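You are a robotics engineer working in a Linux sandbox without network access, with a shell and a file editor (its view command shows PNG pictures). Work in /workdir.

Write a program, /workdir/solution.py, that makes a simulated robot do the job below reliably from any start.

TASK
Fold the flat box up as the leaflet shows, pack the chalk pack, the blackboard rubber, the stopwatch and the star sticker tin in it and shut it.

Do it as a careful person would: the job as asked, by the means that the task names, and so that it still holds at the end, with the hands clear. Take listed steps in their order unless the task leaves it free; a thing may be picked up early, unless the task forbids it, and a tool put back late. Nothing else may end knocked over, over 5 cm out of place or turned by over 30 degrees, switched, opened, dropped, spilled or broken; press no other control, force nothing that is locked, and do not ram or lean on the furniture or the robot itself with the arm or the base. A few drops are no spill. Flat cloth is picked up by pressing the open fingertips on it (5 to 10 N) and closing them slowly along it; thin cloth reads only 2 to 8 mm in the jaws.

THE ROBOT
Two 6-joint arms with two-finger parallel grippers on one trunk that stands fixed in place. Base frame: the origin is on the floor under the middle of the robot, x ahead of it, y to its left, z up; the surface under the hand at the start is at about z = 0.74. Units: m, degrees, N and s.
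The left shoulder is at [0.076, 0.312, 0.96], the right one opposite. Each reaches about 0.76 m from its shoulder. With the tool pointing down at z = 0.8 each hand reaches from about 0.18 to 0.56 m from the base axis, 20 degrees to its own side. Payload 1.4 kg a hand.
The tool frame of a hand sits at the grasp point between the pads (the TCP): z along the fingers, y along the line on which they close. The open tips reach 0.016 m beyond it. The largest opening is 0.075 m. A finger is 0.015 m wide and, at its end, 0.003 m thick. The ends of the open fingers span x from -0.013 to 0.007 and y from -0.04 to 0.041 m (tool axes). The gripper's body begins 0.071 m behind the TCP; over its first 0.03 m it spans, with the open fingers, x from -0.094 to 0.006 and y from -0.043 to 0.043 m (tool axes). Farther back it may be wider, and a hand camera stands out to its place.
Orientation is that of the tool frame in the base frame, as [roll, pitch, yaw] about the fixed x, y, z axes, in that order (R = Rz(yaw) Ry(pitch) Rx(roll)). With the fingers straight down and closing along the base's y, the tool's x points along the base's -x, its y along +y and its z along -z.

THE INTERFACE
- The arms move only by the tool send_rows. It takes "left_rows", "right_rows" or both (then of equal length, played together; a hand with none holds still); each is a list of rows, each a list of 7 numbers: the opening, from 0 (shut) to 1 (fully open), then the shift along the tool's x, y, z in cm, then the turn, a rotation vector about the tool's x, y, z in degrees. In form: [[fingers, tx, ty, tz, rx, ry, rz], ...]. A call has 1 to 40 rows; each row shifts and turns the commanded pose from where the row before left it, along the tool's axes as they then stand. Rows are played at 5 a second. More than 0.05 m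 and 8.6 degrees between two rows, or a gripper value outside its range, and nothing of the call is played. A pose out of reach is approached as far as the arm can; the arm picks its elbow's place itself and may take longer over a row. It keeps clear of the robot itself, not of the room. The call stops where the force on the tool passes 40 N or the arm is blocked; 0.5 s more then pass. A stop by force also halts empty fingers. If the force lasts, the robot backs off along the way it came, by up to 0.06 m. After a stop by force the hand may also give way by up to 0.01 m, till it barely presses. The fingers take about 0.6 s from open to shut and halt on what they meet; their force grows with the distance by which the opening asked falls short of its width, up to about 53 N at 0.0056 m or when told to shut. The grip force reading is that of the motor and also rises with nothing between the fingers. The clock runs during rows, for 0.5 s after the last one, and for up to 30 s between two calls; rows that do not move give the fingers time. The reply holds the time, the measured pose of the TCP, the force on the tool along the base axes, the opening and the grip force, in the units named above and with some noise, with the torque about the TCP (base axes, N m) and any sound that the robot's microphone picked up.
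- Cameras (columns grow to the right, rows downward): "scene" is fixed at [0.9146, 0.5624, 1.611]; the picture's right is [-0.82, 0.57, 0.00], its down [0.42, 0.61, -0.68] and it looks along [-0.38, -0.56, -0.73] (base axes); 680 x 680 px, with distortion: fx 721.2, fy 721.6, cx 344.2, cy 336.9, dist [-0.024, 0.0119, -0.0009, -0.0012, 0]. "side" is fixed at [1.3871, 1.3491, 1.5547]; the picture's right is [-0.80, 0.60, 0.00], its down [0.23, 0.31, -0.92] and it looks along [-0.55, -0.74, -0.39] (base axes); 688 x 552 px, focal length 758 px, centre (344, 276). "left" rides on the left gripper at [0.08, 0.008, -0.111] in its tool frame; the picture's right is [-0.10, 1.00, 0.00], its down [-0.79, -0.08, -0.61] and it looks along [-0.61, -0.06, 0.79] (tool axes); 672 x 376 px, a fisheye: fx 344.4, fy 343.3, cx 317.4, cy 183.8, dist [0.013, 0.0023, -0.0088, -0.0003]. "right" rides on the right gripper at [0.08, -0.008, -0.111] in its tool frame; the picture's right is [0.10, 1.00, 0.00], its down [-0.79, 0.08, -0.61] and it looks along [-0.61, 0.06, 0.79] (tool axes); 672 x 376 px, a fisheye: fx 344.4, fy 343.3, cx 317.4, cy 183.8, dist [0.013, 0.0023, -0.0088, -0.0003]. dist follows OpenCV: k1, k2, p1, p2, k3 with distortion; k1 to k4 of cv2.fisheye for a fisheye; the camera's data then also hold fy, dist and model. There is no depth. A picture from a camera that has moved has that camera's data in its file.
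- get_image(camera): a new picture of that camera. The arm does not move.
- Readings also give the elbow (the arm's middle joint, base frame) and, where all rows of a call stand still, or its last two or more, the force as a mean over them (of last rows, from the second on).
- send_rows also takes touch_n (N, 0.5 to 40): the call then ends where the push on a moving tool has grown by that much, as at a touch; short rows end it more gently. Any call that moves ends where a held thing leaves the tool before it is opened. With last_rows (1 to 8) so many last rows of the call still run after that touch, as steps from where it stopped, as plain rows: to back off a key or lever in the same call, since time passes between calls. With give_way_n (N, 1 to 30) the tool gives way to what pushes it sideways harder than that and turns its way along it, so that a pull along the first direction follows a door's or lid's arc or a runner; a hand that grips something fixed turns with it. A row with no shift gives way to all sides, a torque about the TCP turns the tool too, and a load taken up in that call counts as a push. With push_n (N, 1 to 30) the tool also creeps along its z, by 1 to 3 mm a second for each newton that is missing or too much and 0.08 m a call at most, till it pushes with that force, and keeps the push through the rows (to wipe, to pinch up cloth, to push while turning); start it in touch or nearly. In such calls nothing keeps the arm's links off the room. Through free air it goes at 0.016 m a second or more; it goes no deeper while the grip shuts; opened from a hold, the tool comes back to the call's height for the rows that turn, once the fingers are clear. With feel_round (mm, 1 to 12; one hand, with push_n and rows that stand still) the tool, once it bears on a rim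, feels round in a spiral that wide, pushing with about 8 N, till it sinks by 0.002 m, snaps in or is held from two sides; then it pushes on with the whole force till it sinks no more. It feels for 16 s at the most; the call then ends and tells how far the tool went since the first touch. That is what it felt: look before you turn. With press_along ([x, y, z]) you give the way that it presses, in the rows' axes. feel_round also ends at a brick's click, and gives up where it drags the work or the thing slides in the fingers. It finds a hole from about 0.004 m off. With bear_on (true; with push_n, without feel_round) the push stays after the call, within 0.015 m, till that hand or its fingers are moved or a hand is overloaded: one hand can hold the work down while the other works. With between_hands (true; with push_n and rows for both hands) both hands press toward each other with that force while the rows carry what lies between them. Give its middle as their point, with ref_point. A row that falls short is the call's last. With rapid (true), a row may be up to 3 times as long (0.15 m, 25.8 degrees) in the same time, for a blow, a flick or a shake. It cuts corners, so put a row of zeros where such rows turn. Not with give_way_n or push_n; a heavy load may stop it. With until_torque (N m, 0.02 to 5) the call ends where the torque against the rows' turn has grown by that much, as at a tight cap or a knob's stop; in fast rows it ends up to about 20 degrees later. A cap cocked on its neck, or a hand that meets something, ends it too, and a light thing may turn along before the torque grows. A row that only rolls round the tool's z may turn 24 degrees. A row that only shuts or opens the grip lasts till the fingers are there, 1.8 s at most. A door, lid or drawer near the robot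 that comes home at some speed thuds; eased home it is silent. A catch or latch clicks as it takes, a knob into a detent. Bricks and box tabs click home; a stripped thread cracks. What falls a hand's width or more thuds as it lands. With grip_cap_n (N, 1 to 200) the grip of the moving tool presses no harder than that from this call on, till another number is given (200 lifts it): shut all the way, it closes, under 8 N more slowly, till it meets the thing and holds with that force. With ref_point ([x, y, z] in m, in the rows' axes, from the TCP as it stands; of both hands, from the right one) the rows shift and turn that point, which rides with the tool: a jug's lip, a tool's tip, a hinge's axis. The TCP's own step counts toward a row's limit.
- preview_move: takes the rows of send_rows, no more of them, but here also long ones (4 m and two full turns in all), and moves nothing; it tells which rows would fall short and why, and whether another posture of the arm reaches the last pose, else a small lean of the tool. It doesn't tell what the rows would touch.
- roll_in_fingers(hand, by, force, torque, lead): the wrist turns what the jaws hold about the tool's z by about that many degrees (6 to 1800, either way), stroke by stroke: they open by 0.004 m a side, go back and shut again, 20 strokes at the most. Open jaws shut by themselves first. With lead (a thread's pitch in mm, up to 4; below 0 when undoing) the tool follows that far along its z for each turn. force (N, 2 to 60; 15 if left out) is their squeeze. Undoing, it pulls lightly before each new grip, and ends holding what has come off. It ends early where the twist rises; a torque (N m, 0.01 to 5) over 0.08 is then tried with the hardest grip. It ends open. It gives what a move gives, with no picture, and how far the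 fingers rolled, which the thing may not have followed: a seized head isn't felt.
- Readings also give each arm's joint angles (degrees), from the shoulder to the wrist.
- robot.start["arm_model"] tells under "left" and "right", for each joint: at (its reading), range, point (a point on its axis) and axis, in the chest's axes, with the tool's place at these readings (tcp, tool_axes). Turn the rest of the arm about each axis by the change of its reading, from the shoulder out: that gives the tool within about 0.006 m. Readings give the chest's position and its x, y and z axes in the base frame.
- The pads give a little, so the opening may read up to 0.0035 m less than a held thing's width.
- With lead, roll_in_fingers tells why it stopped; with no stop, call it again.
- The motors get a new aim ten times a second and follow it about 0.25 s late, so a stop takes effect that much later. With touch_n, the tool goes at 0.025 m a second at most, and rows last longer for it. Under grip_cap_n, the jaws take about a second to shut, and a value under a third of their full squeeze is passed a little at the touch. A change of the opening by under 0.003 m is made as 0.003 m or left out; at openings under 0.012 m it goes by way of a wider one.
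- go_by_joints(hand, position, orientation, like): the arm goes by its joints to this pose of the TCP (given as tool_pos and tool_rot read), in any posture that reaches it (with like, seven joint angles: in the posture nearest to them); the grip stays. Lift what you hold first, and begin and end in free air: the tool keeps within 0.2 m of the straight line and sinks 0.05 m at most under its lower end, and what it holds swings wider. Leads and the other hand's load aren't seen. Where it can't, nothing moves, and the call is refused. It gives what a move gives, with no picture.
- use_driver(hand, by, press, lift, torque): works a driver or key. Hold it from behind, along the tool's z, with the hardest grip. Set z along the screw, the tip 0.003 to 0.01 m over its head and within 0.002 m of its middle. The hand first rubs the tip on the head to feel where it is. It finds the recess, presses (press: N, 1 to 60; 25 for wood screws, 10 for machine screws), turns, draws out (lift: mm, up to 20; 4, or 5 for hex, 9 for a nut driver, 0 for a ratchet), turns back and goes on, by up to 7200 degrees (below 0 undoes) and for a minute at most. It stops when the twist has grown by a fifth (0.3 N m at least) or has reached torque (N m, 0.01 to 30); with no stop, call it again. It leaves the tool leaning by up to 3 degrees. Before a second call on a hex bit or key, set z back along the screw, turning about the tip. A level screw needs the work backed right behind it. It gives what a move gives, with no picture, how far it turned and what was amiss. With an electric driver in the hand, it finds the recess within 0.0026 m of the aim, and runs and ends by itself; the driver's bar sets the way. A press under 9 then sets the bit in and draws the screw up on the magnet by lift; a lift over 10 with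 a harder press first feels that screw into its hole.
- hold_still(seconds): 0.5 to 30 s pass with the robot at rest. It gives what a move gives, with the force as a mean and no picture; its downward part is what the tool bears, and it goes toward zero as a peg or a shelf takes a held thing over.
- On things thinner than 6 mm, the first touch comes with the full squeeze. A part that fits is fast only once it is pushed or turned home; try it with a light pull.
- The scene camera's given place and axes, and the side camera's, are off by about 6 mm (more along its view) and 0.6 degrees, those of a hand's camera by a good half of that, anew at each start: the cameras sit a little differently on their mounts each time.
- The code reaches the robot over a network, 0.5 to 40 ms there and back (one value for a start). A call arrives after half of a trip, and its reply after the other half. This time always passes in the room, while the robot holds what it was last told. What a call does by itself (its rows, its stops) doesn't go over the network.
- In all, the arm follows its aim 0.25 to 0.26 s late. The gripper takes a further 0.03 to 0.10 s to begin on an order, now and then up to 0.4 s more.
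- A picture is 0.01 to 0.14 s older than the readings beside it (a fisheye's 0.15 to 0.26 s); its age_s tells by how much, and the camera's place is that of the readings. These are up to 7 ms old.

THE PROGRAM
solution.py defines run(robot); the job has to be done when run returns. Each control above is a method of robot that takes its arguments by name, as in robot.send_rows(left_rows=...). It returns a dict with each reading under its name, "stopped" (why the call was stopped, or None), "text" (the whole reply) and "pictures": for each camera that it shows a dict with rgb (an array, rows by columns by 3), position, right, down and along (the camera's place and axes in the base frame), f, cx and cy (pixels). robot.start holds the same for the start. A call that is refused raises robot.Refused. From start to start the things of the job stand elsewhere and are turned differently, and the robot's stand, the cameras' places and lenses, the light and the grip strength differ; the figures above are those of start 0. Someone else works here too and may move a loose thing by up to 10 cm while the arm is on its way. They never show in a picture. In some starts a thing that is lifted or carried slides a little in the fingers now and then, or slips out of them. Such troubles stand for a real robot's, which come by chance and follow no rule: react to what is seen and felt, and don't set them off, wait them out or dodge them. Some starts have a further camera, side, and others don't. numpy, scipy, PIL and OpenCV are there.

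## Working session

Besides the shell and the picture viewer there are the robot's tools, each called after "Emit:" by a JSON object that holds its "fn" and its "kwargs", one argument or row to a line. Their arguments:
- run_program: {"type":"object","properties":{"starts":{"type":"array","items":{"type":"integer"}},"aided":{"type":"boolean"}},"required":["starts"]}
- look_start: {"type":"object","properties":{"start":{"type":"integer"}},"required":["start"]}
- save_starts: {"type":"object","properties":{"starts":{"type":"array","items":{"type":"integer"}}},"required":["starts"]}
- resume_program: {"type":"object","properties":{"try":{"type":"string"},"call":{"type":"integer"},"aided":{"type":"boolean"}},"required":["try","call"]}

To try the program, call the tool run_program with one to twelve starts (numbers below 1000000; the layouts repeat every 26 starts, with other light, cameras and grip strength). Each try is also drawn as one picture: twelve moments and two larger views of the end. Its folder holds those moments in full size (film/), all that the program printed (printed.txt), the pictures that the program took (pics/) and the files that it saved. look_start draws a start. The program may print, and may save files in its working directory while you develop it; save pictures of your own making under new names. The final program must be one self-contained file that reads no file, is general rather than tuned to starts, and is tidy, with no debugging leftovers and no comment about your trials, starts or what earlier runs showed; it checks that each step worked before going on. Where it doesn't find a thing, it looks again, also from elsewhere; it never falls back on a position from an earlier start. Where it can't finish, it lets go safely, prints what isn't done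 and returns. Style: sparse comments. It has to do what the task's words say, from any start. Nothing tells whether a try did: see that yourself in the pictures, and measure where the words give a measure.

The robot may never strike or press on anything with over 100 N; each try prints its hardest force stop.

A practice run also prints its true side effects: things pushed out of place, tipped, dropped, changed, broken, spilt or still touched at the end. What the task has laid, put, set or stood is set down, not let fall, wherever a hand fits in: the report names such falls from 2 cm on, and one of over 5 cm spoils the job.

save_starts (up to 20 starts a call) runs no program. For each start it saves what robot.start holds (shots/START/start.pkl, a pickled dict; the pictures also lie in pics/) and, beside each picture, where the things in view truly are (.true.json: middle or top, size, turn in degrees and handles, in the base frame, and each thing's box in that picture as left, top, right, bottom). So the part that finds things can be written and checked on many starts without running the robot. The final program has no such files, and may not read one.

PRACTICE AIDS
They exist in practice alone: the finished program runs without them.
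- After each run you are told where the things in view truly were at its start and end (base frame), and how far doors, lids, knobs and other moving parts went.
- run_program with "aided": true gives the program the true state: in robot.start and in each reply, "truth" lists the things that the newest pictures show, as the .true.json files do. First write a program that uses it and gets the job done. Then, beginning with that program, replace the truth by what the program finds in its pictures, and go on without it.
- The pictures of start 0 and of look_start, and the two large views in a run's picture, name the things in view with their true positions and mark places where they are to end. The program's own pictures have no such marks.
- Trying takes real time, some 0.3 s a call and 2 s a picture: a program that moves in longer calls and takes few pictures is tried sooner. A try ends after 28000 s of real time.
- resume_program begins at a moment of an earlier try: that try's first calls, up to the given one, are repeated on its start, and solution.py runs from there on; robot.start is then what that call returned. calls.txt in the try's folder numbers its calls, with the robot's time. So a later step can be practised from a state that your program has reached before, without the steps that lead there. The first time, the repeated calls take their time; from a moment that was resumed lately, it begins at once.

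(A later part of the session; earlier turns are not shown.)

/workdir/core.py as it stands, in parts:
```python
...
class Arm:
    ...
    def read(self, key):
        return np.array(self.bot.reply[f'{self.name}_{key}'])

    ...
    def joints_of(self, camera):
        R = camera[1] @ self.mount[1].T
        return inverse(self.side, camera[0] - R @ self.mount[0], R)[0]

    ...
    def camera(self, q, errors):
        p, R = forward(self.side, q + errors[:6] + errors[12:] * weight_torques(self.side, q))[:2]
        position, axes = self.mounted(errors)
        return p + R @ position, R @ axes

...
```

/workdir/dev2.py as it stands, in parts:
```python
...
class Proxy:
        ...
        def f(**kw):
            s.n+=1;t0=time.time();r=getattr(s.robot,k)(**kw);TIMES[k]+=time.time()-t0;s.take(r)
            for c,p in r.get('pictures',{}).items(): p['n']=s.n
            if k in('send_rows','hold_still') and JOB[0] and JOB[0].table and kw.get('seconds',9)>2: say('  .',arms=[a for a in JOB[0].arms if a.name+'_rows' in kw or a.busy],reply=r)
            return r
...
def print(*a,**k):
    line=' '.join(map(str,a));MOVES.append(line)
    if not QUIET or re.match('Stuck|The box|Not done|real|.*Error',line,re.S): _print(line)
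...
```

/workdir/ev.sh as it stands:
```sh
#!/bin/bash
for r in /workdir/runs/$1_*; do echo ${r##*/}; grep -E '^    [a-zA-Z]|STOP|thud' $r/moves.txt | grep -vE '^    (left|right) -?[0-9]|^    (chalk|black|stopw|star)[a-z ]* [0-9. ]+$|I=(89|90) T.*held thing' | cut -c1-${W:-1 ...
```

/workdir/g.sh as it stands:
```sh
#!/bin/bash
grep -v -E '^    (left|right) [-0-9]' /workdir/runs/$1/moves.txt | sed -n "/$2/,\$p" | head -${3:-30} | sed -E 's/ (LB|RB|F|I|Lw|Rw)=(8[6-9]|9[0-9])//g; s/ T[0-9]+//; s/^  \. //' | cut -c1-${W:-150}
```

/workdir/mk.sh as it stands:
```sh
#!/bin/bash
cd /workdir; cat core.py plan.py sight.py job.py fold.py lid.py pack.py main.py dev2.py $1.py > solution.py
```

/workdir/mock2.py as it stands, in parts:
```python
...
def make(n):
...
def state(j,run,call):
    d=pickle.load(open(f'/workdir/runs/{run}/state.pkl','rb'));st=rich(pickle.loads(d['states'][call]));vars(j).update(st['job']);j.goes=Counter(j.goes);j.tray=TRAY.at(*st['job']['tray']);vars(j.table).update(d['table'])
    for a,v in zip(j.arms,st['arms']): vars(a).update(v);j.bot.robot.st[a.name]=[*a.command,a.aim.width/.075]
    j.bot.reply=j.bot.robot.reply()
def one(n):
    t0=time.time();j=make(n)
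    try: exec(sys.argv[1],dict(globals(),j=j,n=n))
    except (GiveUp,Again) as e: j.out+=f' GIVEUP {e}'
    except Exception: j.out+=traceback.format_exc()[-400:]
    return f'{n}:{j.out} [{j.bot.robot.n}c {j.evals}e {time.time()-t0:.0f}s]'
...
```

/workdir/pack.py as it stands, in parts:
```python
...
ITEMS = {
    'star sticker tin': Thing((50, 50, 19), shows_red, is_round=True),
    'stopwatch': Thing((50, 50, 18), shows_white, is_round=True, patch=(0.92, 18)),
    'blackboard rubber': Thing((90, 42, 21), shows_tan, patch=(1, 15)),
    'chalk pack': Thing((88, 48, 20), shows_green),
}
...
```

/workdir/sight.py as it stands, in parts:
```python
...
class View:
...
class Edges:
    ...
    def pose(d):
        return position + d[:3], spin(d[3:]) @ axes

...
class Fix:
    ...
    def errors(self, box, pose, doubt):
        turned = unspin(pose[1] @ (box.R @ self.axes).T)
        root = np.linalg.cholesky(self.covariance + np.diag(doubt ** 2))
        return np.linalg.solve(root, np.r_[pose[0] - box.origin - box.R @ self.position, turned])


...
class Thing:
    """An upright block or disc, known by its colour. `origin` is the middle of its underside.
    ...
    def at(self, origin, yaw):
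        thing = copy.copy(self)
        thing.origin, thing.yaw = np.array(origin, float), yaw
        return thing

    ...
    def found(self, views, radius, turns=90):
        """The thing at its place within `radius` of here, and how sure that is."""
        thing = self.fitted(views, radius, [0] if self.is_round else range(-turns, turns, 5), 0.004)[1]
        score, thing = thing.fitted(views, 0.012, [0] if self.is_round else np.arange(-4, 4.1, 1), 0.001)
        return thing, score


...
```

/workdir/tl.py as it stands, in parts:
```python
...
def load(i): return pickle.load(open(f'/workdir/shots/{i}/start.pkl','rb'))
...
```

```bash
cd /workdir && W=170 ./g.sh 094_start99 'shutting the lid' 200 | grep -v "^    [lr]" | sed -n '1,14p;/#11[4-7]/p' | cut -c1-165; W=170 ./g.sh 094_start97 'shutting the lid' 200 | tail -24 | head -19
```

```text
shutting the lid at (350,-95,247)
#1005 d(2,11)-1 Rw=70 |l (-22,-107,203) F(2,5,2) w0
#1007 d(2,11)-1 |l (-19,-109,72) F(1,0,2) w0
#1009 d(2,11)-1 Rw=70 |r (102,248,126) F(1,-1,0) w60
#1013 d(2,11)-1 Rw=70 |l (0,-96,21) F(-3,-2,1) w0 |r (69,255,57) F(1,1,1) w60
#1015 d(2,11)-1 lid=76 tk=104 Rw=65 |r (70,32,126) F(-1,5,-1) w60
#1016 d(2,11)-1 lid=76 tk=104 Rw=64 |r (70,31,126) F(-1,5,0) w60
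#1018 d(2,11)-1 lid=68 tk=104 Rw=64 |r (68,70,139) F(2,-6,-1) w60
#1020 d(2,11)-1 lid=68 tk=104 Rw=64 |l (-14,-103,58) F(4,3,-2) w0 |r (68,70,139) F(1,-4,-1) w60
#1022 d(2,11)-1 B=48 lid=68 tk=104 Lw=56 Rw=64 |l (-182,-105,204) F(1,0,-2) w0 |r (68,71,139) F(1,-3,-1) w60
#1024 d(2,11)-1 B=48 lid=68 tk=104 Lw=56 Rw=64 |l (-145,44,154) F(-1,-8,-1) w0 |r (68,71,139) F(0,-3,0) w60
#1026 d(3,11)-1 B=48 lid=68 tk=104 Lw=63 |l (-114,47,139) F(-4,-7,-1) w0 |r (69,70,138) F(0,5,1) w51
#1028 d(7,10)-4 B=48 lid=68 tk=104 Lw=76 Rw=102 |l (-99,58,142) F(-6,-7,-2) w0 |r (68,69,138) F(3,7,2) w43
#1030 d(6,6)-6 RB=101 B=52 lid=68 tk=104 Rw=102 |l (-96,57,143) F(-3,3,1) w0 |r (69,52,135) F(3,4,4) w44
#1140 d(1,8)-1 RB=111 lid=80 tk=103 |l (-9,-109,60) F(1,4,-1) w0 |r (68,83,127) F(1,-4,0) w60
#1142 d(1,8)-1 RB=109 B=34 lid=80 tk=103 |l (-182,-106,203) F(1,0,-2) w0 |r (68,83,127) F(2,-3,-1) w60
#1144 d(1,8)-2 RB=108 B=34 lid=80 tk=103 Lw=-7 |l (-147,55,140) F(-1,-10,-2) w0 |r (68,83,127) F(1,-3,-1) w60
#1146 d(12,6)-6 RB=104 B=34 lid=80 tk=103 Lw=-1 |l (-120,63,126) F(-5,-9,-2) w0 |r (72,79,126) F(0,4,-1) w51
#1148 d(11,10)-13 RB=104 B=34 lid=81 tk=103 Lw=-10 Rw=112 |l (-108,86,128) F(-7,-9,-2) w0 |r (76,72,123) F(4,3,0) w44
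#1150 d(8,-2)-14 RB=103 B=33 lid=83 tk=103 Lw=-11 Rw=112 |l (-107,76,127) F(-6,-3,-2) w0 |r (76,57,120) F(3,5,2) w44
#1152 d(10,-13)-14 RB=109 B=33 lid=86 tk=103 Lw=-14 Rw=113 |l (-107,58,125) F(-5,11,1) w0 |r (76,43,118) F(4,4,2) w44
#1154 d(10,-14)-13 RB=123 B=34 lid=89 tk=103 Lw=-8 Rw=114 |l (-109,46,119) F(-6,12,0) w0 |r (75,36,114) F(6,4,4) w45
#1156 d(10,-26)-14 RB=136 B=25 lid=100 tk=103 Lw=-5 Rw=112 |l (-109,32,109) F(-5,8,1) w0 |r (75,24,104) F(4,6,2) w49
#1158 d(11,-34)-15 RB=141 B=18 lid=109 tk=103 Lw=12 Rw=112 |l (-110,14,94) F(-5,7,1) w0 |r (75,15,97) F(5,3,1) w49
#1160 d(9,-37)-15 RB=148 B=11 lid=118 tk=103 Lw=27 Rw=112 |l (-110,1,79) F(-6,9,-2) w0 |r (74,11,88) F(5,4,4) w49
#1162 d(9,-39)-15 RB=172 B=22 lid=118 tk=103 Lw=6 |l (-159,-7,101) F(1,3,-2) w0 |r (73,1,77) F(2,0,2) w52
#1164 d(9,-39)-15 RB=172 B=24 lid=122 tk=103 Lw=6 |r (73,-4,70) F(-1,3,3) w52
#1166 d(9,-39)-15 RB=172 B=24 lid=124 tk=103 Lw=-12 |r (72,-6,66) F(1,4,12) w52
#1168 d(9,-39)-15 LB=102 RB=172 B=24 lid=125 tk=103 Lw=-18 |r (72,-7,65)e(4,8,5) F(5,2,21) w52
#1170 d(9,-39)-15 LB=117 RB=172 B=26 lid=125 tk=103 Lw=-28 |r (75,-11,58)e(7,8,10) F(10,3,36) w52
#1171 d(9,-39)-15 LB=155 RB=172 B=29 lid=127 tk=103 Lw=-55 Rw=101 |r (73,-16,55)e(5,3,6) F(6,3,33) w52
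#1173 d(9,-39)-15 RB=172 B=32 lid=106 tk=103 Lw=-14 |r (68,-18,116) F(1,2,-2) w52
#1054 d(11,-4)-1 |r (78,-5,159) F(0,-1,-2) w66
#1056 d(11,-4)-1 |r (104,5,172) F(-1,-1,-2) w75
#1058 d(11,-4)-1 |l (-174,-41,146) F(0,0,-2) w13
#1060 d(11,-4)-1 |l (-173,-41,164) F(0,0,-2) w75
#1062 d(11,-4)-2 tk=103 |l (-336,-158,203) F(-1,6,2) w75
#1064 d(11,-4)-1 tk=103 |r (150,98,202) F(1,-2,-3) w75
    tray 30 90 24 -12
#1067 d(11,-4)-1 |l (-291,-64,59) F(0,-3,1) w26
#1072 d(11,-4)-1 |l (-292,-73,22) F(3,-4,1) w26
#1074 d(11,-4)-1 |l (-293,-71,4) F(0,0,0) w26
#1076 d(11,-4)-1 |l (-293,-73,1)e(-1,-4,-3) F(1,-2,4) w26
#1078 d(11,-4)-1 |l (-294,-71,2) F(2,-3,0) w3
#1080 d(11,-4)-1 |l (-299,-70,1)e(4,-9,-3) F(3,-5,2) w3
#1082 d(11,-4)-1 |l (-320,-57,1)e(5,-10,-3) F(4,-9,3) w3
#1084 d(11,-4)-1 |l (-342,-38,1)e(5,-7,-3) F(3,-7,1) w3
#1086 d(11,-4)-1 |l (-370,-15,2) F(4,-6,0) w3
#1088 d(11,-4)-1 |l (-381,-9,1) F(4,-6,0) w3
#1090 d(11,-4)-1 |l (-382,-6,2) F(5,-10,0) w3
#1092 d(11,-4)-1 |l (-384,-8,51) F(1,-2,-2) w24
```

```bash
cd /workdir && for r in runs/09[0-4]_*; do echo -n "$(basename $r | sed s/start//): "; grep -E "look|^[a-z]" $r/moves.txt | sed -n '/folding up the back/,/packing/p' | grep -o -E "B=[0-9]+/[0-9]+\?? lid=-?[0-9]+/-?[0-9]+" | sed -E 's/B=[0-9]+\///; s/ lid=-?[0-9]+\//,/' | tr '\n' ' '; echo; done | cut -c1-110
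```

```text
090_52: 12?,5 40?,4 32,5 32?,5 30,5 40?,4 
090_53: 0?,7 41,7 41?,7 20,31 20?,32 18?,25 
090_57: 42,6 41?,7 55?,7 33,5 
090_58: 0?,7 57?,6 37,7 
090_59: 
090_61: 
090_62: 0?,6 41?,5 41?,6 36,6 36?,3 
090_73: 41,8 41?,7 37?,8 37,6 
091_61: 
092_53: 0?,7 42,8 42?,7 36?,7 36,5 
092_58: 1?,7 41,7 40?,7 36,7 34,7 
092_59: 42,6 42?,7 36,7 36,4 
092_61: 42,6 42?,7 55?,7 34,5 
092_62: 41?,7 37,7 36,4 
092_74: 41,7 41?,7 36,7 36,5 
092_76: 42,8 38,8 38,8 38,7 
092_89: 42,6 42?,7 38,8 37,4 30,7 
093_80: 1?,7 38,7 38?,7 38?,7 31,5 
093_81: 0?,7 41,6 37,7 37,7 37,6 
093_82: 42,5 42?,7 42?,7 35,7 
093_86: 39,7 39?,7 34,7 34,1 
093_90: 41?,6 40?,7 35,7 32,7 
093_91: 41?,7 40?,7 40?,8 35,7 
093_92: 0?,5 41,5 36,5 36?,5 33,5 
093_98: 2?,7 42,6 35,7 56?,7 36?,6 
094_75: 42,5 41?,7 52?,7 35,6 
094_77: 1?,7 42,7 38,7 38,7 38,6 
094_93: 11?,6 40,4 40?,5 33,6 33,5 
094_94: 13?,6 41,5 35,5 35,6 35,5 
094_95: 2?,7 42,7 42?,7 37,7 37,6 
094_96: 11?,8 41,7 36,7 6,40 18?,42 7?,40 7?,40 6,38 
094_97: 1?,7 42,6 35,6 36,7 35,6 
094_99: 2?,7 41,7 41?,7 6,42 6?,43 14?,41 grep: runs/091_start61/moves.txt: No such file or directory
```

```bash
cd /workdir && cat pack.py; ./ev.sh 094_start93 2>/dev/null | head -30
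```

```text
# ---------------------------------------------------------------- the things to pack


def redness(view):
    """Near 0 for wood, card, the tray and all that is grey; green is below 0."""
    tint = view.soft @ [1, -2, 1] / (view.soft.sum(-1) + 15)
    return tint - np.median(tint)


def solid(mask):
    return 2.0 * ndimage.binary_fill_holes(cv2.morphologyEx(mask.astype(np.uint8), cv2.MORPH_CLOSE, np.ones((5, 5))))


def shows_red(view):
    return solid(redness(view) > 0.14)


def shows_green(view):
    return solid(redness(view) < -0.1)


def shows_white(view):
    least = view.soft.min(-1)
    bright = least > 1.5 * np.median(least[view.warm | is_blue(view.soft)])
    return solid(bright & (least > 0.68 * cv2.dilate(least, np.ones((13, 13)))))


def shows_tan(view):
    """Wood that is brighter than the tray, the table or the shadows beside it. Grey tells nothing."""
    tan, red = view.warm & (np.abs(redness(view)) < 0.12), np.log(view.soft[..., 0] + 10)
    known = 1.0 * (tan | is_blue(view.soft))
    usual = cv2.GaussianBlur(red * known, (0, 0), 14) / (cv2.GaussianBlur(known, (0, 0), 14) + 1e-6)
    return np.where(known, tan * np.clip(1 + (red - usual) / 0.07, 0, 2), 1)


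ITEMS = {
    'star sticker tin': Thing((50, 50, 19), shows_red, is_round=True),
    'stopwatch': Thing((50, 50, 18), shows_white, is_round=True, patch=(0.92, 18)),
    'blackboard rubber': Thing((90, 42, 21), shows_tan, patch=(1, 15)),
    'chalk pack': Thing((88, 48, 20), shows_green),
}
SLOTS = dict(zip(ITEMS, [(55, 35), (54, -27), (-37, 36), (-37, -28)]))
TRAY_FLOOR = 0.004
LEANS = np.array([-20, -10, 0, 10, 19, 28, 36, 44])
LIFT, STAND_OFF = 0.066 * Z, 0.068
PAD = np.array([-0.003, 0, 0.0075])


def crown_of(watch, view):
    """The stopwatch's hand points at its crown, which the fingers have to spare."""
    angles = np.arange(0, 360, 6)
    points = watch.origin + 0.018 * Z + np.array([heading(a) for a in angles])[:, None] * np.arange(7, 19)[:, None] * MM
    return angles[np.nan_to_num(sample(view.rgb[..., 1], view.project(points)).mean(1), nan=255).argmin()]


def riding(thing, old, new):
    turned = new.yaw - old.yaw
    return thing.at(new.origin + turn(Z, turned) @ (thing.origin - old.origin), thing.yaw + turned)


def reach_to(arm, thing):
    return np.hypot(*(thing.origin - [0.06, 0.3 * arm.side, 0])[:2])


def working_places(blank):
    """The box as it will stand while it is folded."""
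    def at(place, folds):
        return blank.at((*place[:2], TABLE), place[2]).folded(folds)

    sides = {'left side': 90, 'right side': 90}
    return [between(blank, at(SIDES_PLACE, {}), 0.6), at(SIDES_PLACE, {}), at(EARS_PLACE, sides), at(FRONT_PLACE, sides),
            at(FLAP_PLACES['left wing'], {name: 90 for name in LOCKED} | {'back': 40, 'lid': 5, 'left back ear': 90})]


def grasps(arm, thing, twists, play, obstacles):
    """For each lean, the grip across the thing that leaves most room, and that room."""
    cameras = [thing.yaw + twist + flip for twist in twists for flip in (0, 180)]
    aims = [Aim(thing.origin + (12.5 + 0.08 * abs(lean)) * MM * Z, attitude(camera, lean, camera), (thing.size[1] + play) * MM, at=PAD)
            for lean in LEANS for camera in cameras]
    room = margins(arm, [[aim, aim.but(LIFT), backed(aim, STAND_OFF * (play > 10))] for aim in aims], obstacles).reshape(len(LEANS), -1)
    return [aims[i * len(cameras) + k] for i, k in enumerate(room.argmax(1))], room.max(1)


def rim_grips(tray):
    grips = []
    for side, along, flip, lean in product(range(4), range(-80, 81, 40), (90, -90), (-15, 0, 15, 30, 42)):
        spot = turn(Z, 90 * side) @ [tray.size[side % 2] / 2 - 2, along, TRAY_FLOOR / MM]
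        camera = tray.yaw + 90 * side + flip
        grips.append(Aim(tray.point(spot), attitude(camera, lean, camera), 0.026, at=TIP + X * np.interp(lean, [-9, 9], [-0.007, 0.007])))
    return grips


class Packer(Lidder):
    def __init__(self, robot):
        super().__init__(robot)
        self.loose, self.packed, self.tray_home = {}, {}, None

    def floor_under(self, p):
        if (np.abs(self.box.local(p)[:2]) < [100, 85]).all():
            return TABLE + 0.003
        return TABLE + TRAY_FLOOR * (self.tray.distance(p * [1, 1, 0] + (TABLE + 0.006) * Z) == 0)

    def spot(self, name, view, near, *radii):
        """The item as the view shows it, if it does; the nearer to where it is expected, the less is asked."""
        guess = ITEMS[name].at([*near.origin[:2], TABLE + TRAY_FLOOR], near.yaw)
        for radius in radii:
            thing, score = guess.found([view], radius)
            self.note(name, score)
            if score > min(0.38 + 0.7 * radius, 0.52) and self.table.support(thing.origin) > -0.03:
                yaw = crown_of(thing, view) if name == 'stopwatch' else thing.yaw
                return thing.at([*thing.origin[:2], self.floor_under(thing.origin)], yaw)
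        return None

    def take_stock(self, wanted):
        """Find the tray and what is still to be packed; look from elsewhere till the wanted item is among it."""
        self.stand_aside(self.tray.outline())
        view = self.scene_view()
        self.tray = self.tray.found([view], 0.2, 40)[0]
        spotted = {name: self.spot(name, view, self.tray, 0.11, 0.3) for name in ITEMS if name not in self.packed}
        self.loose = {name: thing for name, thing in spotted.items() if thing and (name != wanted or self.goes[name] % 4 < 3)}
        for attempt in range(6 * bool(wanted)):
            if wanted in self.loose:
                return
            arm, near = self.arms[attempt % 2], (self.tray, self.box)[attempt // 2 % 2]
            with suppress(Again):
                for aim in self.viewpoints(arm, self.tray.at(near.origin, near.yaw).outline())[:1]:
                    self.go({arm: aim})
                    thing = self.spot(wanted, self.hand_view(arm), near, 0.11, 0.22)
                    self.loose.update({wanted: thing} if thing else {})
        if wanted and wanted not in self.loose:
            self.goes[wanted] = 0
            raise Again(f'the {wanted} is not to be seen')

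    def slot(self, name):
        return ITEMS[name].at(self.box.point((*SLOTS[name], 3)), self.box.yaw)

    def puts(self, arm, name):
        twists = range(0, 180, 20) if ITEMS[name].is_round else [0]
        return grasps(arm, self.slot(name), twists, 7, [Grown(thing, -0.008) for thing in [self.box, *self.packed.values()]])

    def picks(self, arm, name, loose):
        twists = range(-40, 41, 20) if name == 'stopwatch' else range(0, 180, 20) if ITEMS[name].is_round else [0]
        others = [thing for other, thing in {**loose, **self.packed}.items() if other != name]
        return grasps(arm, loose[name], twists, 20, [self.table] + [Grown(thing, -0.008) for thing in [self.box, *others]])

    def transfer(self, name, loose, puts):
        """The best way to take the item to its slot: its room, the arm, the grip and the put."""
        options = []
        for arm, (ends, end_room) in puts.items():
            starts, room = self.picks(arm, name, loose)
            room = np.min([room, end_room, np.interp(LEANS, [28, 36, 44], [1, 0.004, 0])], 0)
            i = np.argmax(np.minimum(room, 0.02) - 2e-4 * np.abs(LEANS))
            options.append((room[i], arm, starts[i], ends[i]))
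        return max(options, key=lambda option: option[0])

    def tray_path(self, goal):
        """The best way to slide the tray to the goal by its rim: its room, the arm and the path."""
        stages = [between(self.tray, goal, t) for t in np.linspace(0, 1, 5)]
        grips, options = rim_grips(self.tray), []
        for arm in self.arms:
            ends = np.array([[inverse(arm.side, aim.tcp, aim.R)[1] for aim in (grip, carried(grip, self.tray, goal))] for grip in grips])
            own = [grips[i] for i in np.argsort(-ends.min(1))[:30]]
            paths = [[carried(grip, self.tray, stage) for stage in stages] for grip in own]
            room = margins(arm, [path + [path[0].but(0.04 * Z), path[-1].but(0.04 * Z)] for path in paths], [self.box, self.table])
            room = np.min([room] + [Sweep(arm, own).gap_from(thing) + 0.006 for thing in self.loose.values()], 0)
            i = np.argmax(np.minimum(room, 0.02) - [2e-4 * lean_of(grip) for grip in own])
            options.append((room[i], arm, paths[i]))
        return max(options, key=lambda option: option[0])

    def tray_fits(self, goal, gap=0.025):
        stages = [between(self.tray, goal, t) for t in (0, 0.25, 0.5, 0.75, 1)]
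        gaps = [tray_gap(stage, edge_points(self.box)) for stage in stages]
        return (self.table.support(goal.origin) > 0.075 and self.table.distance(goal.outline()).min() > 0.01
                and goal.outline()[:, 0].min() > 0.18 and gaps[-1] > gap and min(gaps) > min(gaps[0] - 0.004, 0.6 * gap))

    def tray_goals(self, near):
        """Places for the tray ever farther from a given one, each with a measure of how far."""
        for effort in np.linspace(0, 1.7, 3000) ** (1 / 3):
            x, y, turned = unit(self.chance.normal(size=3)) * effort * [0.25, 0.25, 110]
            yield effort, near.at(near.origin + [x, y, 0], near.yaw + turned)

    def handier_tray(self, wanted):
        """A place for the tray from which the wanted item, and as many others as may be, can be packed."""
        names = sorted(self.loose, key=lambda name: name != wanted)
        puts = {name: {arm: self.puts(arm, name) for arm in self.arms} for name in names}
        puts = {name: {arm: put for arm, put in own.items() if put[1].max() > 0} for name, own in puts.items()}
        best, tried = (-np.inf, None), 0
        for effort, goal in self.tray_goals(self.tray):
            loose = {name: riding(thing, self.tray, goal) for name, thing in self.loose.items()}
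            if best[0] > 0.014 * len(names) - 0.01 * effort or tried > 120:
                break
            if min(max(reach_to(arm, thing) for thing in loose.values()) for arm in self.arms) < 0.59 and self.tray_fits(goal):
                tried += 1
                rooms = np.array([self.transfer(name, loose, puts[name])[0] if puts[name] else -1 for name in names])
                score = np.clip(rooms, -0.004, 0.014).sum() + 3 * min(rooms[0] - 0.006, 0) - 0.01 * effort
                if score > best[0]:
                    best = max(best, (score + 3 * min(self.tray_path(goal)[0] - 0.008, 0), goal if effort else None), key=lambda b: b[0])
        return best[1]

    def tray_aside(self):
        """A place for the tray, if it stands where the box is to be folded."""
        needed = np.concatenate([edge_points(box) for box in working_places(self.box)])
        if tray_gap(self.tray, needed) < 0.012:
            goals = ((effort, goal) for effort, goal in self.tray_goals(self.tray) if tray_gap(goal, needed) > 0.035 and self.tray_fits(goal))
            handy = sorted(islice(goals, 150), key=lambda option: option[0] + 12 * max(reach_to(self.left, option[1]) - 0.5, 0))
            return max((goal for _, goal in handy[:25]), key=lambda goal: min(self.tray_path(goal)[0], 0.01), default=None)

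    def tray_back(self):
        """The next place for the tray on its way home, unless it is there."""
        def astray(tray):
            return np.hypot(np.linalg.norm(tray.origin - self.tray_home.origin), 0.002 * wrap(tray.yaw - self.tray_home.yaw))

        if astray(self.tray) < 0.026:
            self.tray_home = None
            return None
        return next((goal for _, goal in self.tray_goals(self.tray_home) if astray(goal) < 0.8 * astray(self.tray)
                     and self.tray_fits(goal, 0.006) and self.tray_path(goal)[0] > 0.002), None)

    def slide_tray(self, goal):
        room, arm, path = self.tray_path(goal)
        self.note('tray', room, *(goal.origin - self.tray.origin)[:2], (goal.yaw - self.tray.yaw) / 1000)
        self.go({arm: path[0].but(0.04 * Z)}, *self.loose.values())
        before, self.tray = self.tray, self.tray.found([self.scene_view(), self.hand_view(arm)], 0.12, 40 if self.tray_home else 90)[0]
        if np.linalg.norm(before.outline() - self.tray.outline(), axis=1).max() > 0.012 or room < -0.008:
            raise Again('the tray is not to be had this way')
        self.tray_home = self.tray_home or self.tray
        grip = carried(path[0], before, self.tray).but(force=-3 * Z)
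        arm.move(slack(grip).but(0.02 * Z))
        arm.move(slack(grip), step=0.003, persist=1)
        take(arm, grip)
        path = [carried(grip.but(width=0), self.tray, between(self.tray, goal, t)) for t in np.linspace(0, 1, 9)]
        self.tray = goal
        arm.follow(*path, path[-1], path[-1], step=0.012, degrees=4, most=6)
        arm.relax()
        arm.aim = arm.aim.but(p=arm.tip(arm.aim.at))
        let_go(arm, 24, 0.05)

    def holds(self, arm, name):
        return arm.width > 0.7 * ITEMS[name].size[1] * MM

    def pick_up(self, arm, name, pick):
        """Check with the hand's camera that the item is still there, and close gently on it."""
        before, thing = self.loose[name], self.spot(name, self.hand_view(arm), self.loose[name], 0.03)
        turned = 0 if before.is_round or not thing else wrap(thing.yaw - before.yaw, 180)
        if not thing or np.linalg.norm(thing.origin - before.origin) > 0.025 or abs(turned) > 15:
            raise Again(f'the {name} has moved')
        pick = carried(pick, before, thing.at(thing.origin, before.yaw + turned))
        arm.move(backed(pick, 0.045))
        arm.move(pick, pick, step=0.012)
        arm.settle()
        if arm.tip(PAD)[2] > pick.p[2] + 0.006:
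            raise Again('the fingers have landed on something')
        pick = pick.but(width=0)
        arm.move(*[pick] * 8, grip_cap_n=12)
        if not self.holds(arm, name):
            raise Again('the fingers are empty')
        arm.load = (thing.outline() - pick.tcp) @ pick.R
        return pick

    def carry_low(self, arm, goal, others):
        """Keep the load just clear of the walls and over the table, in case it slips."""
        start, line = arm.aim, joint_line(arm, arm.aim, goal)
        shares, aside = np.linspace(0, 1, len(line)), unit(np.cross(goal.p - start.p, Z))
        other = Sweep(self.other(arm), [self.other(arm).aim])
        for up, out, late in product((0, 0.025, 0.06, 0.1), (0, 0.03, -0.03, 0.07, -0.07, 0.11, -0.11), (1, 2, 0.6)):
            path = [goal.but(p=start.p + (goal.p - start.p) * t + (up * Z + out * aside) * np.sin(np.pi * t ** late), R=aim.R)
                    for t, aim in zip(shares, line)]
            room = margins(arm, [[aim] for aim in path], [self.box, *self.around, *others], other)
            if room.min() > min(0.012, room[0] - 0.003, room[-1] - 0.003):
                return arm.move(*path, step=0.03)
        self.go({arm: goal}, *others)

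    def set_down(self, arm, put, may_rest_high=False):
        held = put.but(width=0)
        arm.move(held.but(0.015 * Z), step=0.015)
        arm.move(held, held.but(force=-2 * Z), step=0.006)
        if arm.tip(PAD)[2] > put.p[2] + 0.014 and not may_rest_high:
            raise Again('something is in the way')
        width = arm.width / MM
        arm.load = arm.load[:0]
        arm.move(*widths(held, width - 2, width + 4, *[width + 9] * 3), put.but(0.025 * Z, width=(width + 9) * MM), step=0.012)
        arm.move(arm.aim.but(p=put.p + LIFT), grip_cap_n=200)
        return width

    def pack_item(self, name):
        puts = {arm: self.puts(arm, name) for arm in self.arms}
        yield np.sort(puts[self.left if self.tray.origin[1] > -0.1 else self.right][1])[-3]
        self.take_stock(name)
        room, arm, pick, put = self.transfer(name, self.loose, puts)
        if room < 0.005 and self.floor_under(self.loose[name].origin) == TABLE + TRAY_FLOOR and self.goes['tray'] < 4:
            self.goes['tray'] += 1
            goal = self.handier_tray(name)
            if goal:
                return self.slide_tray(goal)
        self.goes[name] += 1
        if room < -0.008:
            raise Again(f'no room to take the {name}')
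        self.note(name, room, lean_of(pick) / 1000)
        others = [self.loose[other] for other in self.loose if other != name]
        self.go({arm: backed(pick, STAND_OFF), self.other(arm): parking(self.other(arm))[0]}, *self.loose.values())
        pick = self.pick_up(arm, name, pick)
        try:
            arm.move(pick.but(0.02 * Z), pick.but(LIFT), step=0.012)
            self.carry_low(arm, put.but(LIFT, width=0), others)
            self.confirm({arm: arm.aim}, *others)
            if self.set_down(arm, put) > 0.7 * ITEMS[name].size[1]:
                self.packed[name] = self.slot(name)
        except Again:
            if len(arm.load) and self.holds(arm, name):
                arm.move(arm.aim.but(p=[*arm.aim.p[:2], max(arm.aim.p[2], pick.p[2] + LIFT[2])]), persist=1)
                self.carry_low(arm, pick.but(LIFT), others)
                self.set_down(arm, pick, may_rest_high=True)
            raise
        finally:
            arm.load = arm.load[:0]

    def shift_tray(self, next_place):
        for _ in range(6):
            try:
                self.take_stock(None)
                goal = next_place()
                if not goal:
                    return
                self.slide_tray(goal)
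            except Again as reason:
                self.note(reason)
                self.free_hands()

    def prepare(self):
        self.survey()
        self.shift_tray(self.tray_aside)

    def pack(self):
        for name in ITEMS:
            self.achieve(f'packing the {name}', lambda: self.pack_item(name), lambda _: name in self.packed, LAST_PLACE, 10)
        self.kept_free = self.tray_home and Grown(self.tray_home, 0.012)

    def withdraw(self):
        with suppress(GiveUp, Again):
            self.free_hands()
            if self.tray_home:
                self.shift_tray(self.tray_back)
        with suppress(Again):
            self.go({arm: parking(arm)[0] for arm in self.arms})
094_start93_*
```

```bash
cd /workdir && W=150 ./g.sh 094_start93 'packing the stopwatch' 75 | sed -n '1,/packing the black/p' | grep -v "^#" | head -50
```

```text
packing the stopwatch at (350,-96,247)
    stopwatch 0.89
    blackboard rubber 0.71
    chalk pack 0.84
    stopwatch 15 28
    stopwatch 0.86
    the fingers are empty
  look v3 s0.78 (351,-96,-113) #963 t1435 d(-4,12)+1
    stopwatch 0.88
    blackboard rubber 0.71
    chalk pack 0.84
    stopwatch 15 28
    stopwatch 0.86
    stopped in row 5 (left hand): the held thing left the tool; the commanded pose is now the measured one
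  look v2 s0.80 (351,-97,-113) #987 t1457 d(-5,11)+1
    stopwatch 0.90
    blackboard rubber 0.71
    chalk pack 0.85
    stopwatch 15 28
    stopwatch 0.27
    the stopwatch has moved
  look v2 s0.79 (351,-97,-113) #1005 t1473 d(-4,11)+1
  look v3 s0.77 (373,-111,-116) #1024 t1492 d(-4,12)+1 LF=86/90/90
    stopwatch 0.87
    blackboard rubber 0.72
    chalk pack 0.85
    stopwatch 0.83
    stopwatch 12 19
    stopwatch 0.90
    stopped in row 6 (left hand): the held thing left the tool; the commanded pose is now the measured one
  look v2 s0.77 (372,-114,-116) #1054 t1522 d(-6,11)+1 LF=86/90
    stopwatch 0.87
```

```bash
cd /workdir && W=150 ./g.sh 094_start93 'packing the stopwatch' 110 | sed -n '1,/packing the black/p' | grep -v "^    [bcs].* 0\.[0-9][0-9]" | sed -E 's/ d\([-0-9,]+\)[-+][0-9]+//; s/ LF=[0-9]+//' | grep -v "|r (" | sed -n '3,40p;52,80p'; grep -E "stopwatch" runs/094_start93/printed.txt | cut -c1-300 | head
```

```text
    stopwatch 15 28
#944 |l (-410,79,86) F(3,-8,0) w71
#950 |l (-410,89,62) F(0,0,3) w71
#952 |l (-406,108,20) F(1,-7,1) w71
#954 |l (-407,110,20) F(0,-4,1) w0
    the fingers are empty
#956 |l (-411,89,60) F(-2,7,0) w13
#958 |l (-411,87,117) F(1,-1,-2) w75
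  look v3 s0.78 (351,-96,-113) #963 t1435
#965 |l (-345,-135,206) F(-2,4,2) w75
    stopwatch 15 28
#970 |l (-396,105,87) F(1,-3,0) w72
#976 |l (-395,113,61) F(0,-3,2) w69
#978 |l (-399,133,21) F(2,-8,1) w69
#980 |l (-401,139,28)e(-3,5,9) F(-2,8,1) w28 STOP 5 (left hand): the held thing left the tool; 
    stopped in row 5 (left hand): the held thing left the tool; the commanded pose is now the measured one
#982 |l (-396,113,54)e(2,-5,-5) F(2,-2,-1) w40
#984 |l (-397,112,116) F(1,-2,-3) w75
  look v2 s0.80 (351,-97,-113) #987 t1457
#989 |l (-346,-132,204) F(-2,5,2) w75
    stopwatch 15 28
#994 |l (-398,103,83) F(3,-10,0) w69
    the stopwatch has moved
#1000 |l (-395,90,115) F(-3,7,0) w75
#1002 |l (-393,90,122) F(0,-1,-3) w75
  look v2 s0.79 (351,-97,-113) #1005 t1473
#1007 |l (-74,-85,87) F(3,4,-1) w36
#1013 |l (-74,-85,25) F(1,1,2) w36
#1015 |l (-74,-84,25) F(0,1,2) w9
#1017 |l (-75,-87,24) F(0,0,7) w8
#1019 |l (-76,-82,78) F(1,1,-3) w30
  look v3 s0.77 (373,-111,-116) #1024 t1492/90/90
#1026 |l (-340,-178,205) F(-2,6,2) w30
#1031 |l (-449,-56,168) F(3,-5,-2) w75
    stopwatch 12 19
#1035 |l (-335,48,89) F(2,-12,0) w70
#1041 |l (-330,63,61) F(1,-8,0) w70
#1043 |l (-337,77,19) F(2,-8,0) w70
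#1071 |l (-342,76,20)e(-3,4,2) F(1,0,2) w49
#1073 |l (-341,70,76) F(0,-5,-3) w49
#1075 |l (52,-28,81) F(-6,-10,-2) w49
#1079 |l (54,-27,30) F(1,0,1) w49
#1081 |l (54,-27,24)e(0,0,7) F(-2,-4,6) w49
#1083 |l (53,-26,38) F(1,2,-2) w58
#1085 |l (54,-25,81) F(4,5,-1) w58
  look v3 s0.78 (371,-115,-116) #1090 t1556/90/90/90
packing the blackboard rubber at (371,-115,244)
```

```bash
cd /workdir && ls runs/094_start93/ runs/094_start93/pics | tr '\n' ' ' | sed -E 's/[0-9]+_[a-z]+\.json //g' | tail -c 1500; grep -n -E "^ *9(4[4-9]|5[0-9])[ :.]" runs/094_start93/calls.txt | cut -c1-100
```

```text
png 223_left.png 251_scene.png 253_left.png 255_right.png 261_left.png 262_scene.png 264_left.png 266_right.png 298_scene.png 300_left.png 302_right.png 308_right.png 318_scene.png 320_right.png 326_left.png 344_scene.png 346_left.png 348_right.png 354_left.png 374_scene.png 376_left.png 378_right.png 386_left.png 404_scene.png 406_left.png 408_right.png 414_left.png 434_scene.png 436_left.png 438_right.png 444_right.png 466_scene.png 468_left.png 470_right.png 476_right.png 485_scene.png 487_right.png 493_right.png 512_scene.png 514_left.png 516_right.png 522_left.png 542_scene.png 544_left.png 546_right.png 552_right.png 561_scene.png 563_right.png 569_right.png 637_scene.png 639_left.png 641_right.png 646_scene.png 650_right.png 656_left.png 662_left.png 672_scene.png 674_left.png 676_right.png 682_left.png 702_scene.png 704_left.png 706_right.png 712_left.png 721_scene.png 723_left.png 725_right.png 731_left.png 750_scene.png 752_left.png 754_right.png 759_scene.png 763_right.png 767_left.png 773_left.png 782_scene.png 784_left.png 786_right.png 792_left.png 810_scene.png 812_left.png 814_right.png 822_left.png 850_scene.png 852_left.png 854_right.png 859_scene.png 865_left.png 874_scene.png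 876_left.png 878_right.png 886_right.png 908_scene.png 910_left.png 912_right.png 917_scene.png 921_right.png 927_left.png 933_left.png 942_scene.png 944_left.png 946_right.png 951_scene.png 957_left.png 969_left.png 978_scene.png 980_left.png 982_right.png 987_scene.png 993_left.png 944:944 1418.3 s send_rows
945:945 1418.4 s preview_move
946:946 1419.1 s send_rows
947:947 1420.1 s hold_still
948:948 1420.2 s get_image
949:949 1420.3 s preview_move
950:950 1421.2 s send_rows
951:951 1421.2 s preview_move
952:952 1422.8 s send_rows
953:953 1422.8 s preview_move
954:954 1429.3 s send_rows
955:955 1429.3 s preview_move
956:956 1431.5 s send_rows
957:957 1431.5 s preview_move
958:958 1432.8 s send_rows
959:959 1432.9 s get_image
```

```bash
cd /workdir/runs/094_start93 && ls pics | grep -E "^1[0-9]{3}_.*png" | tr '\n' ' '; python - <<'E'
import cv2,numpy as np,glob
fs=sorted(glob.glob('pics/*_left.png'),key=lambda f:int(f[5:].split('_')[0]))
fs=[f for f in fs if 955<int(f[5:].split('_')[0])<1100];print(fs)
ims=[cv2.putText(cv2.imread(f),f[5:9],(5,25),0,.8,(0,0,255),2) for f in fs][:9]
while len(ims)%3: ims.append(0*ims[0])
cv2.imwrite('/workdir/v/a.png',cv2.resize(np.vstack([np.hstack(ims[i:i+3]) for i in range(0,len(ims),3)]),None,fx=.7,fy=.7,interpolation=cv2.INTER_AREA))
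E
```

```text
1004_scene.png 1006_left.png 1008_right.png 1013_scene.png 1019_left.png 1030_scene.png 1032_right.png 1037_scene.png 1043_left.png 1048_scene.png 1050_right.png 1056_left.png 1065_scene.png 1067_left.png 1069_right.png 1074_scene.png 1078_left.png 1084_left.png 1097_scene.png 1099_right.png 1104_scene.png 1110_left.png 1122_left.png 1131_scene.png 1133_left.png 1135_right.png 1140_scene.png 1146_left.png 1158_left.png 1167_scene.png 1169_left.png 1171_right.png 1176_scene.png 1182_left.png 1194_left.png 1203_scene.png 1205_left.png 1207_right.png 1213_left.png 1222_scene.png 1224_left.png 1226_right.png 1234_left.png 1277_scene.png 1279_left.png 1281_right.png 1294_scene.png 1297_scene.png 1299_left.png 1326_scene.png ['pics/957_left.png', 'pics/969_left.png', 'pics/980_left.png', 'pics/993_left.png', 'pics/1006_left.png', 'pics/1019_left.png', 'pics/1043_left.png', 'pics/1056_left.png', 'pics/1067_left.png', 'pics/1078_left.png', 'pics/1084_left.png']
```

View /workdir/v/a.png

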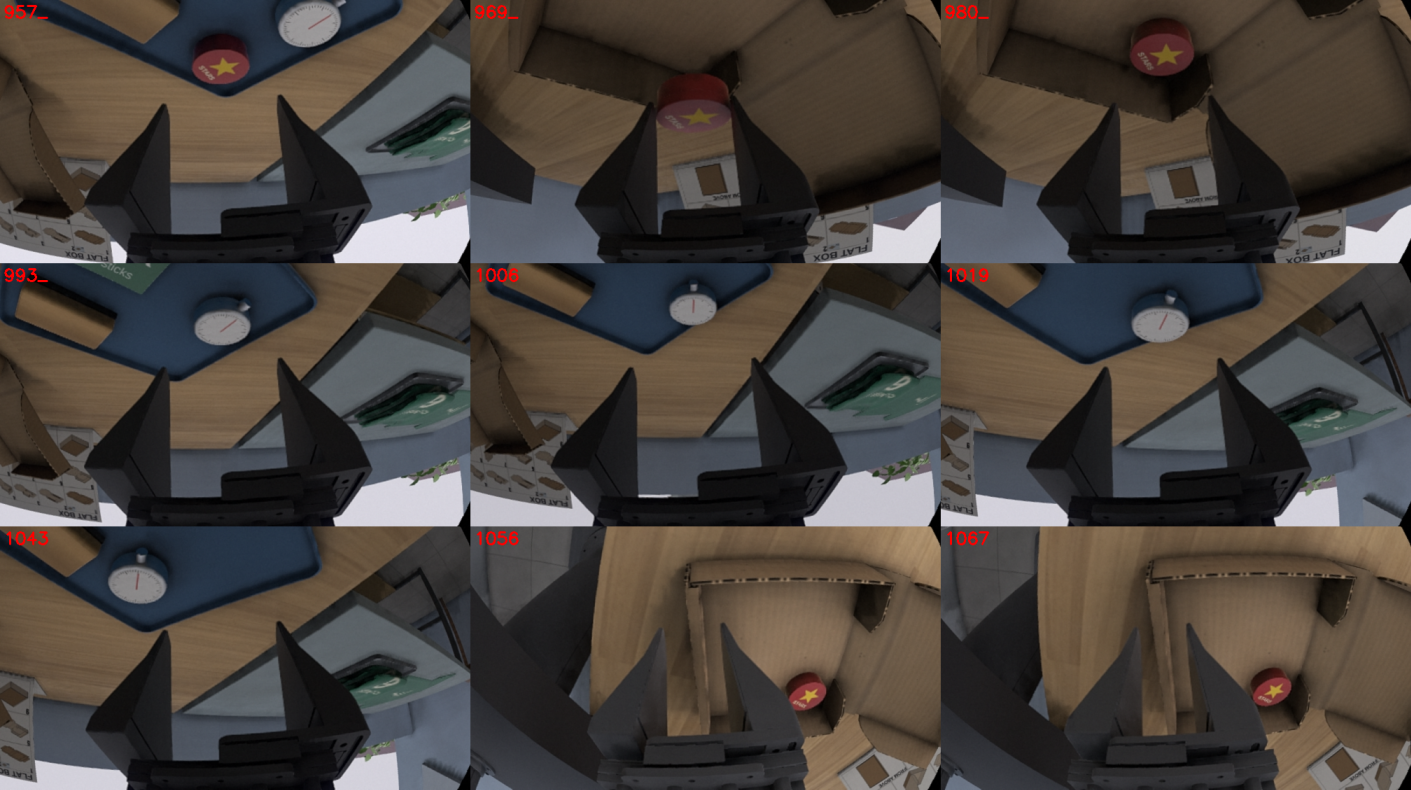

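```bash
cd /workdir && ls runs/094_start93 runs/094_start93/pics | grep -v -E "^[0-9]+_(left|right|scene|side)\.(png|json)"; cat runs/094_start93/pics/993_left.json | head -c 1200; echo; grep -n "tray \|real" runs/094_start93/moves.txt | head; cat tl.py | head -20
```

```text
runs/094_start93:
calls.txt
film
film.png
log.pkl
moves.txt
pics
printed.txt
solution.py
state.pkl

runs/094_start93/pics:
{"position": [0.4879, 0.3196, 0.8915], "right": [0.5548, 0.8315, 0.0279], "down": [0.3022, -0.2326, 0.9244], "along": [0.7751, -0.5045, -0.3803], "f": 344.4, "cx": 317.4, "cy": 183.8, "fy": 343.3, "dist": [0.013, 0.0023, -0.0088, -0.0003], "model": "fisheye", "age_s": 0.24}
29:    tray 21 -47 128 20
682:    tray 69 39 -120 -19
699:real s 2298 cpu 228 s lb:d rs:c rfe:c! lfe:! lbe:c fw:c bw:c rw:c t:c lw:c sst:c ps:c!!!! sl:cs
import pickle,numpy as np,cv2,json
from PIL import Image
def load(i): return pickle.load(open(f'/workdir/shots/{i}/start.pkl','rb'))
def truth(i,cam='scene'): return {t['name']:t for t in json.load(open(f'/workdir/shots/{i}/pics/000_{cam}.true.json'))['things']}
def project(c,P):
    P=np.asarray(P,float); d=P-np.asarray(c['position'])
    x=d@np.asarray(c['right']);y=d@np.asarray(c['down']);z=d@np.asarray(c['along'])
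    m=c.get('model')
    if m=='fisheye':
        r=np.hypot(x,y)+1e-12; th=np.arctan2(r,z); k=c['dist']
        td=th*(1+k[0]*th**2+k[1]*th**4+k[2]*th**6+k[3]*th**8)
        u=x/r*td;v=y/r*td
    else:
        u=x/z;v=y/z
        if m=='radial':
            k1,k2,p1,p2,k3=c['dist'];r2=u*u+v*v;g=1+k1*r2+k2*r2**2+k3*r2**3
            u,v=u*g+2*p1*u*v+p2*(r2+2*u*u),v*g+p1*(r2+2*v*v)+2*p2*u*v
    return np.stack([c['cx']+c['f']*u,c['cy']+c.get('fy',c['f'])*v],-1)
def ortho(c,org,ex,ey,xs,ys,res):
    X,Y=np.meshgrid(np.arange(xs[0],xs[1],res),np.arange(ys[1],ys[0],-res))
```

```bash
cd /workdir && export OMP_NUM_THREADS=1 OPENBLAS_NUM_THREADS=1; cat > /tmp/q2.py <<'E'
import sys,json,glob;sys.argv=['x']
src=open('/workdir/mock2.py').read();exec(src[:src.index("def one(n)")])
run='094_start93'
d=pickle.load(open(f'runs/{run}/state.pkl','rb'));print(list(d['states'])[-12:])
j=make(93%26);Thing.found=Thing.__dict__['found'];
exec(open('sight.py').read().replace('class ','class _') if 0 else '')
E
cat > /tmp/q2.py <<'E'
import sys,json,glob,pickle
exec(''.join(open(f'/workdir/{f}.py').read() for f in('core','plan','sight','job','fold','lid','pack')))
I=lambda v:'('+','.join('%.1f'%x for x in v)+')'
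run='094_start93';d=pickle.load(open(f'runs/{run}/state.pkl','rb'));st=pickle.loads(d['states'][963])
arm=Arm.__new__(Arm);vars(arm).update(st['arms'][0]);print('errors',np.degrees(arm.errors[:6]).round(1),arm.errors[6:].round(4))
def view(n,c):
    p=json.load(open(f'runs/{run}/pics/{n}_{c}.json'));p['rgb']=cv2.imread(f'runs/{run}/pics/{n}_{c}.png')[...,::-1].copy();v=View(p)
    if c=='scene': v.pose=d['scene']
    else: v.pose=arm.camera(arm.joints_of(v.pose),arm.errors)
    return v
for name,vs in(('star sticker tin',[(951,'scene'),(957,'left')]),('stopwatch',[(951,'scene'),(957,'left'),(987,'scene'),(993,'left'),(1004,'scene'),(1006,'left'),(1013,'scene'),(1019,'left'),(1037,'scene'),(1043,'left'),(1074,'scene'),(1078,'left'),(1084,'left'),(1104,'scene'),(1110,'left')])):
    for n,c in vs:
        v=view(n,c);t,s=ITEMS[name].at((.62,.2,.744),0).found([v],.13);print(name,n,c,I(t.origin*1000),round(s,2),I(v.pose[0]*1000) if c!='scene' else '')
print(st['job']['box'][1:3])
E
python /tmp/q2.py; grep -n "class Thing" -A62 sight.py | sed -n 1,75p
```

```text
errors [ 0.7  0.1  0.5  0.5  0.6 -3.1] [ 0.0018  0.0003 -0.0038  0.0013 -0.0056 -0.0046 -0.      0.0003  0.001
  0.0064 -0.0042 -0.0001]
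star sticker tin 951 scene (618.0,142.0,744.0) 0.91 
star sticker tin 957 left (611.0,144.0,744.0) 0.75 (481.4,237.1,889.2)
stopwatch 951 scene (619.0,227.0,744.0) 0.88 
stopwatch 957 left (611.0,225.0,744.0) 0.88 (481.4,237.1,889.2)
stopwatch 987 scene (619.0,227.0,744.0) 0.88 
stopwatch 993 left (611.0,233.0,744.0) 0.86 (482.4,323.0,889.5)
stopwatch 1004 scene (639.0,218.0,744.0) 0.91 
stopwatch 1006 left (633.0,222.0,744.0) 0.89 (485.0,325.8,933.7)
stopwatch 1013 scene (639.0,218.0,744.0) 0.89 
stopwatch 1019 left (630.0,218.0,744.0) 0.87 (484.3,269.8,888.7)
stopwatch 1037 scene (639.0,218.0,744.0) 0.9 
stopwatch 1043 left (590.0,164.0,744.0) 0.86 (482.5,270.8,886.7)
stopwatch 1074 scene (597.0,160.0,744.0) 0.88 
stopwatch 1078 left (592.0,171.0,744.0) 0.83 (471.2,405.1,1006.2)
stopwatch 1084 left (591.0,159.0,744.0) 0.91 (448.7,168.1,911.6)
stopwatch 1104 scene (592.0,161.0,744.0) 0.87 
stopwatch 1110 left (587.0,159.0,744.0) 0.9 (449.2,159.9,910.9)
(array([ 0.35084298, -0.09599182,  0.74      ]), np.float64(246.95202205129718))
459:class Thing:
460-    """An upright block or disc, known by its colour. `origin` is the middle of its underside.
461-
462-    `patch` is the coloured part: its share of the width, and the height at which it begins.
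463-    """
464-
465-    def __init__(self, size, colour, is_round=False, patch=(1, 0)):
466-        self.size, self.colour, self.is_round, self.patch = np.array(size, float), colour, is_round, patch
467-        self.origin, self.yaw = TABLE * Z, 0
468-
469-    def at(self, origin, yaw):
470-        thing = copy.copy(self)
471-        thing.origin, thing.yaw = np.array(origin, float), yaw
472-        return thing
473-
474-    def point(self, p):
475-        return self.origin + np.asarray(p, float) @ turn(Z, self.yaw).T * MM
476-
477-    def outline(self, share=1, bottom=0):
478-        ring = np.array([heading(a)[:2] for a in range(0, 360, 15)])
479-        if not self.is_round:
480-            ring /= np.abs(ring).max(1, keepdims=True)
481-        return self.point([(*(share * self.size[:2] / 2 * spot), z) for spot in ring for z in (bottom, self.size[2])])
482-
483-    def distance(self, points):
484-        p = np.abs((points - self.origin) @ turn(Z, self.yaw) / MM - Z * self.size[2] / 2)
485-        if self.is_round:
486-            p = np.stack([np.hypot(p[..., 0], p[..., 1]), 0 * p[..., 0], p[..., 2]], -1)
487-        return np.linalg.norm(np.maximum(p - self.size / 2, 0), axis=-1) * MM
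488-
489-    def fitted(self, views, radius, yaws, cell):
490-        """Where its silhouette best covers its colour, and how well: up to 1, for each view that shows it whole."""
491-        n, half = round(radius / cell), round((np.hypot(*self.size[:2]) / 2 + 40) * MM / cell)
492-        height = self.origin[2] + self.size[2] * MM
493-        grid = table_grid(self.origin[:2] - (n + half) * cell, (2 * (n + half) + 1,) * 2, cell, height)
494-        charts = [np.nan_to_num(sample(self.colour(view).astype(np.float32), view.project(grid))) for view in views]
495-        best = -np.inf, self
496-        for yaw in yaws:
497-            points, total = self.at(self.origin, self.yaw + yaw).outline(*self.patch), 0
498-            for view, chart in zip(views, charts):
499-                eye = view.pose[0]
500-                shadow = eye + (points - eye) * ((eye[2] - height) / (eye[2] - points[:, 2:]))
501-                hull = cv2.convexHull(np.rint(16 * ((shadow - self.origin)[:, 1::-1] / cell + half)).astype(np.int32))
502-                shape = cv2.fillConvexPoly(np.zeros((2 * half + 1,) * 2, np.float32), hull, 1, shift=4)
503-                rim = shape - cv2.GaussianBlur(shape, (0, 0), 0.008 / cell)
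504-                total = total + cv2.matchTemplate(chart, rim / np.abs(rim).sum(), cv2.TM_CCORR)
505-            if total.max() > best[0]:
506-                shift = (np.array(np.unravel_index(total.argmax(), total.shape)) - n) * cell
507-                best = total.max(), self.at(self.origin + [*shift, 0], self.yaw + yaw)
508-        return best
509-
510-    def found(self, views, radius, turns=90):
511-        """The thing at its place within `radius` of here, and how sure that is."""
512-        thing = self.fitted(views, radius, [0] if self.is_round else range(-turns, turns, 5), 0.004)[1]
513-        score, thing = thing.fitted(views, 0.012, [0] if self.is_round else np.arange(-4, 4.1, 1), 0.001)
514-        return thing, score
515-
516-
517-TRAY = Thing((240, 210, 12), lambda view: 1.0 * is_blue(view.soft) - view.warm)
```

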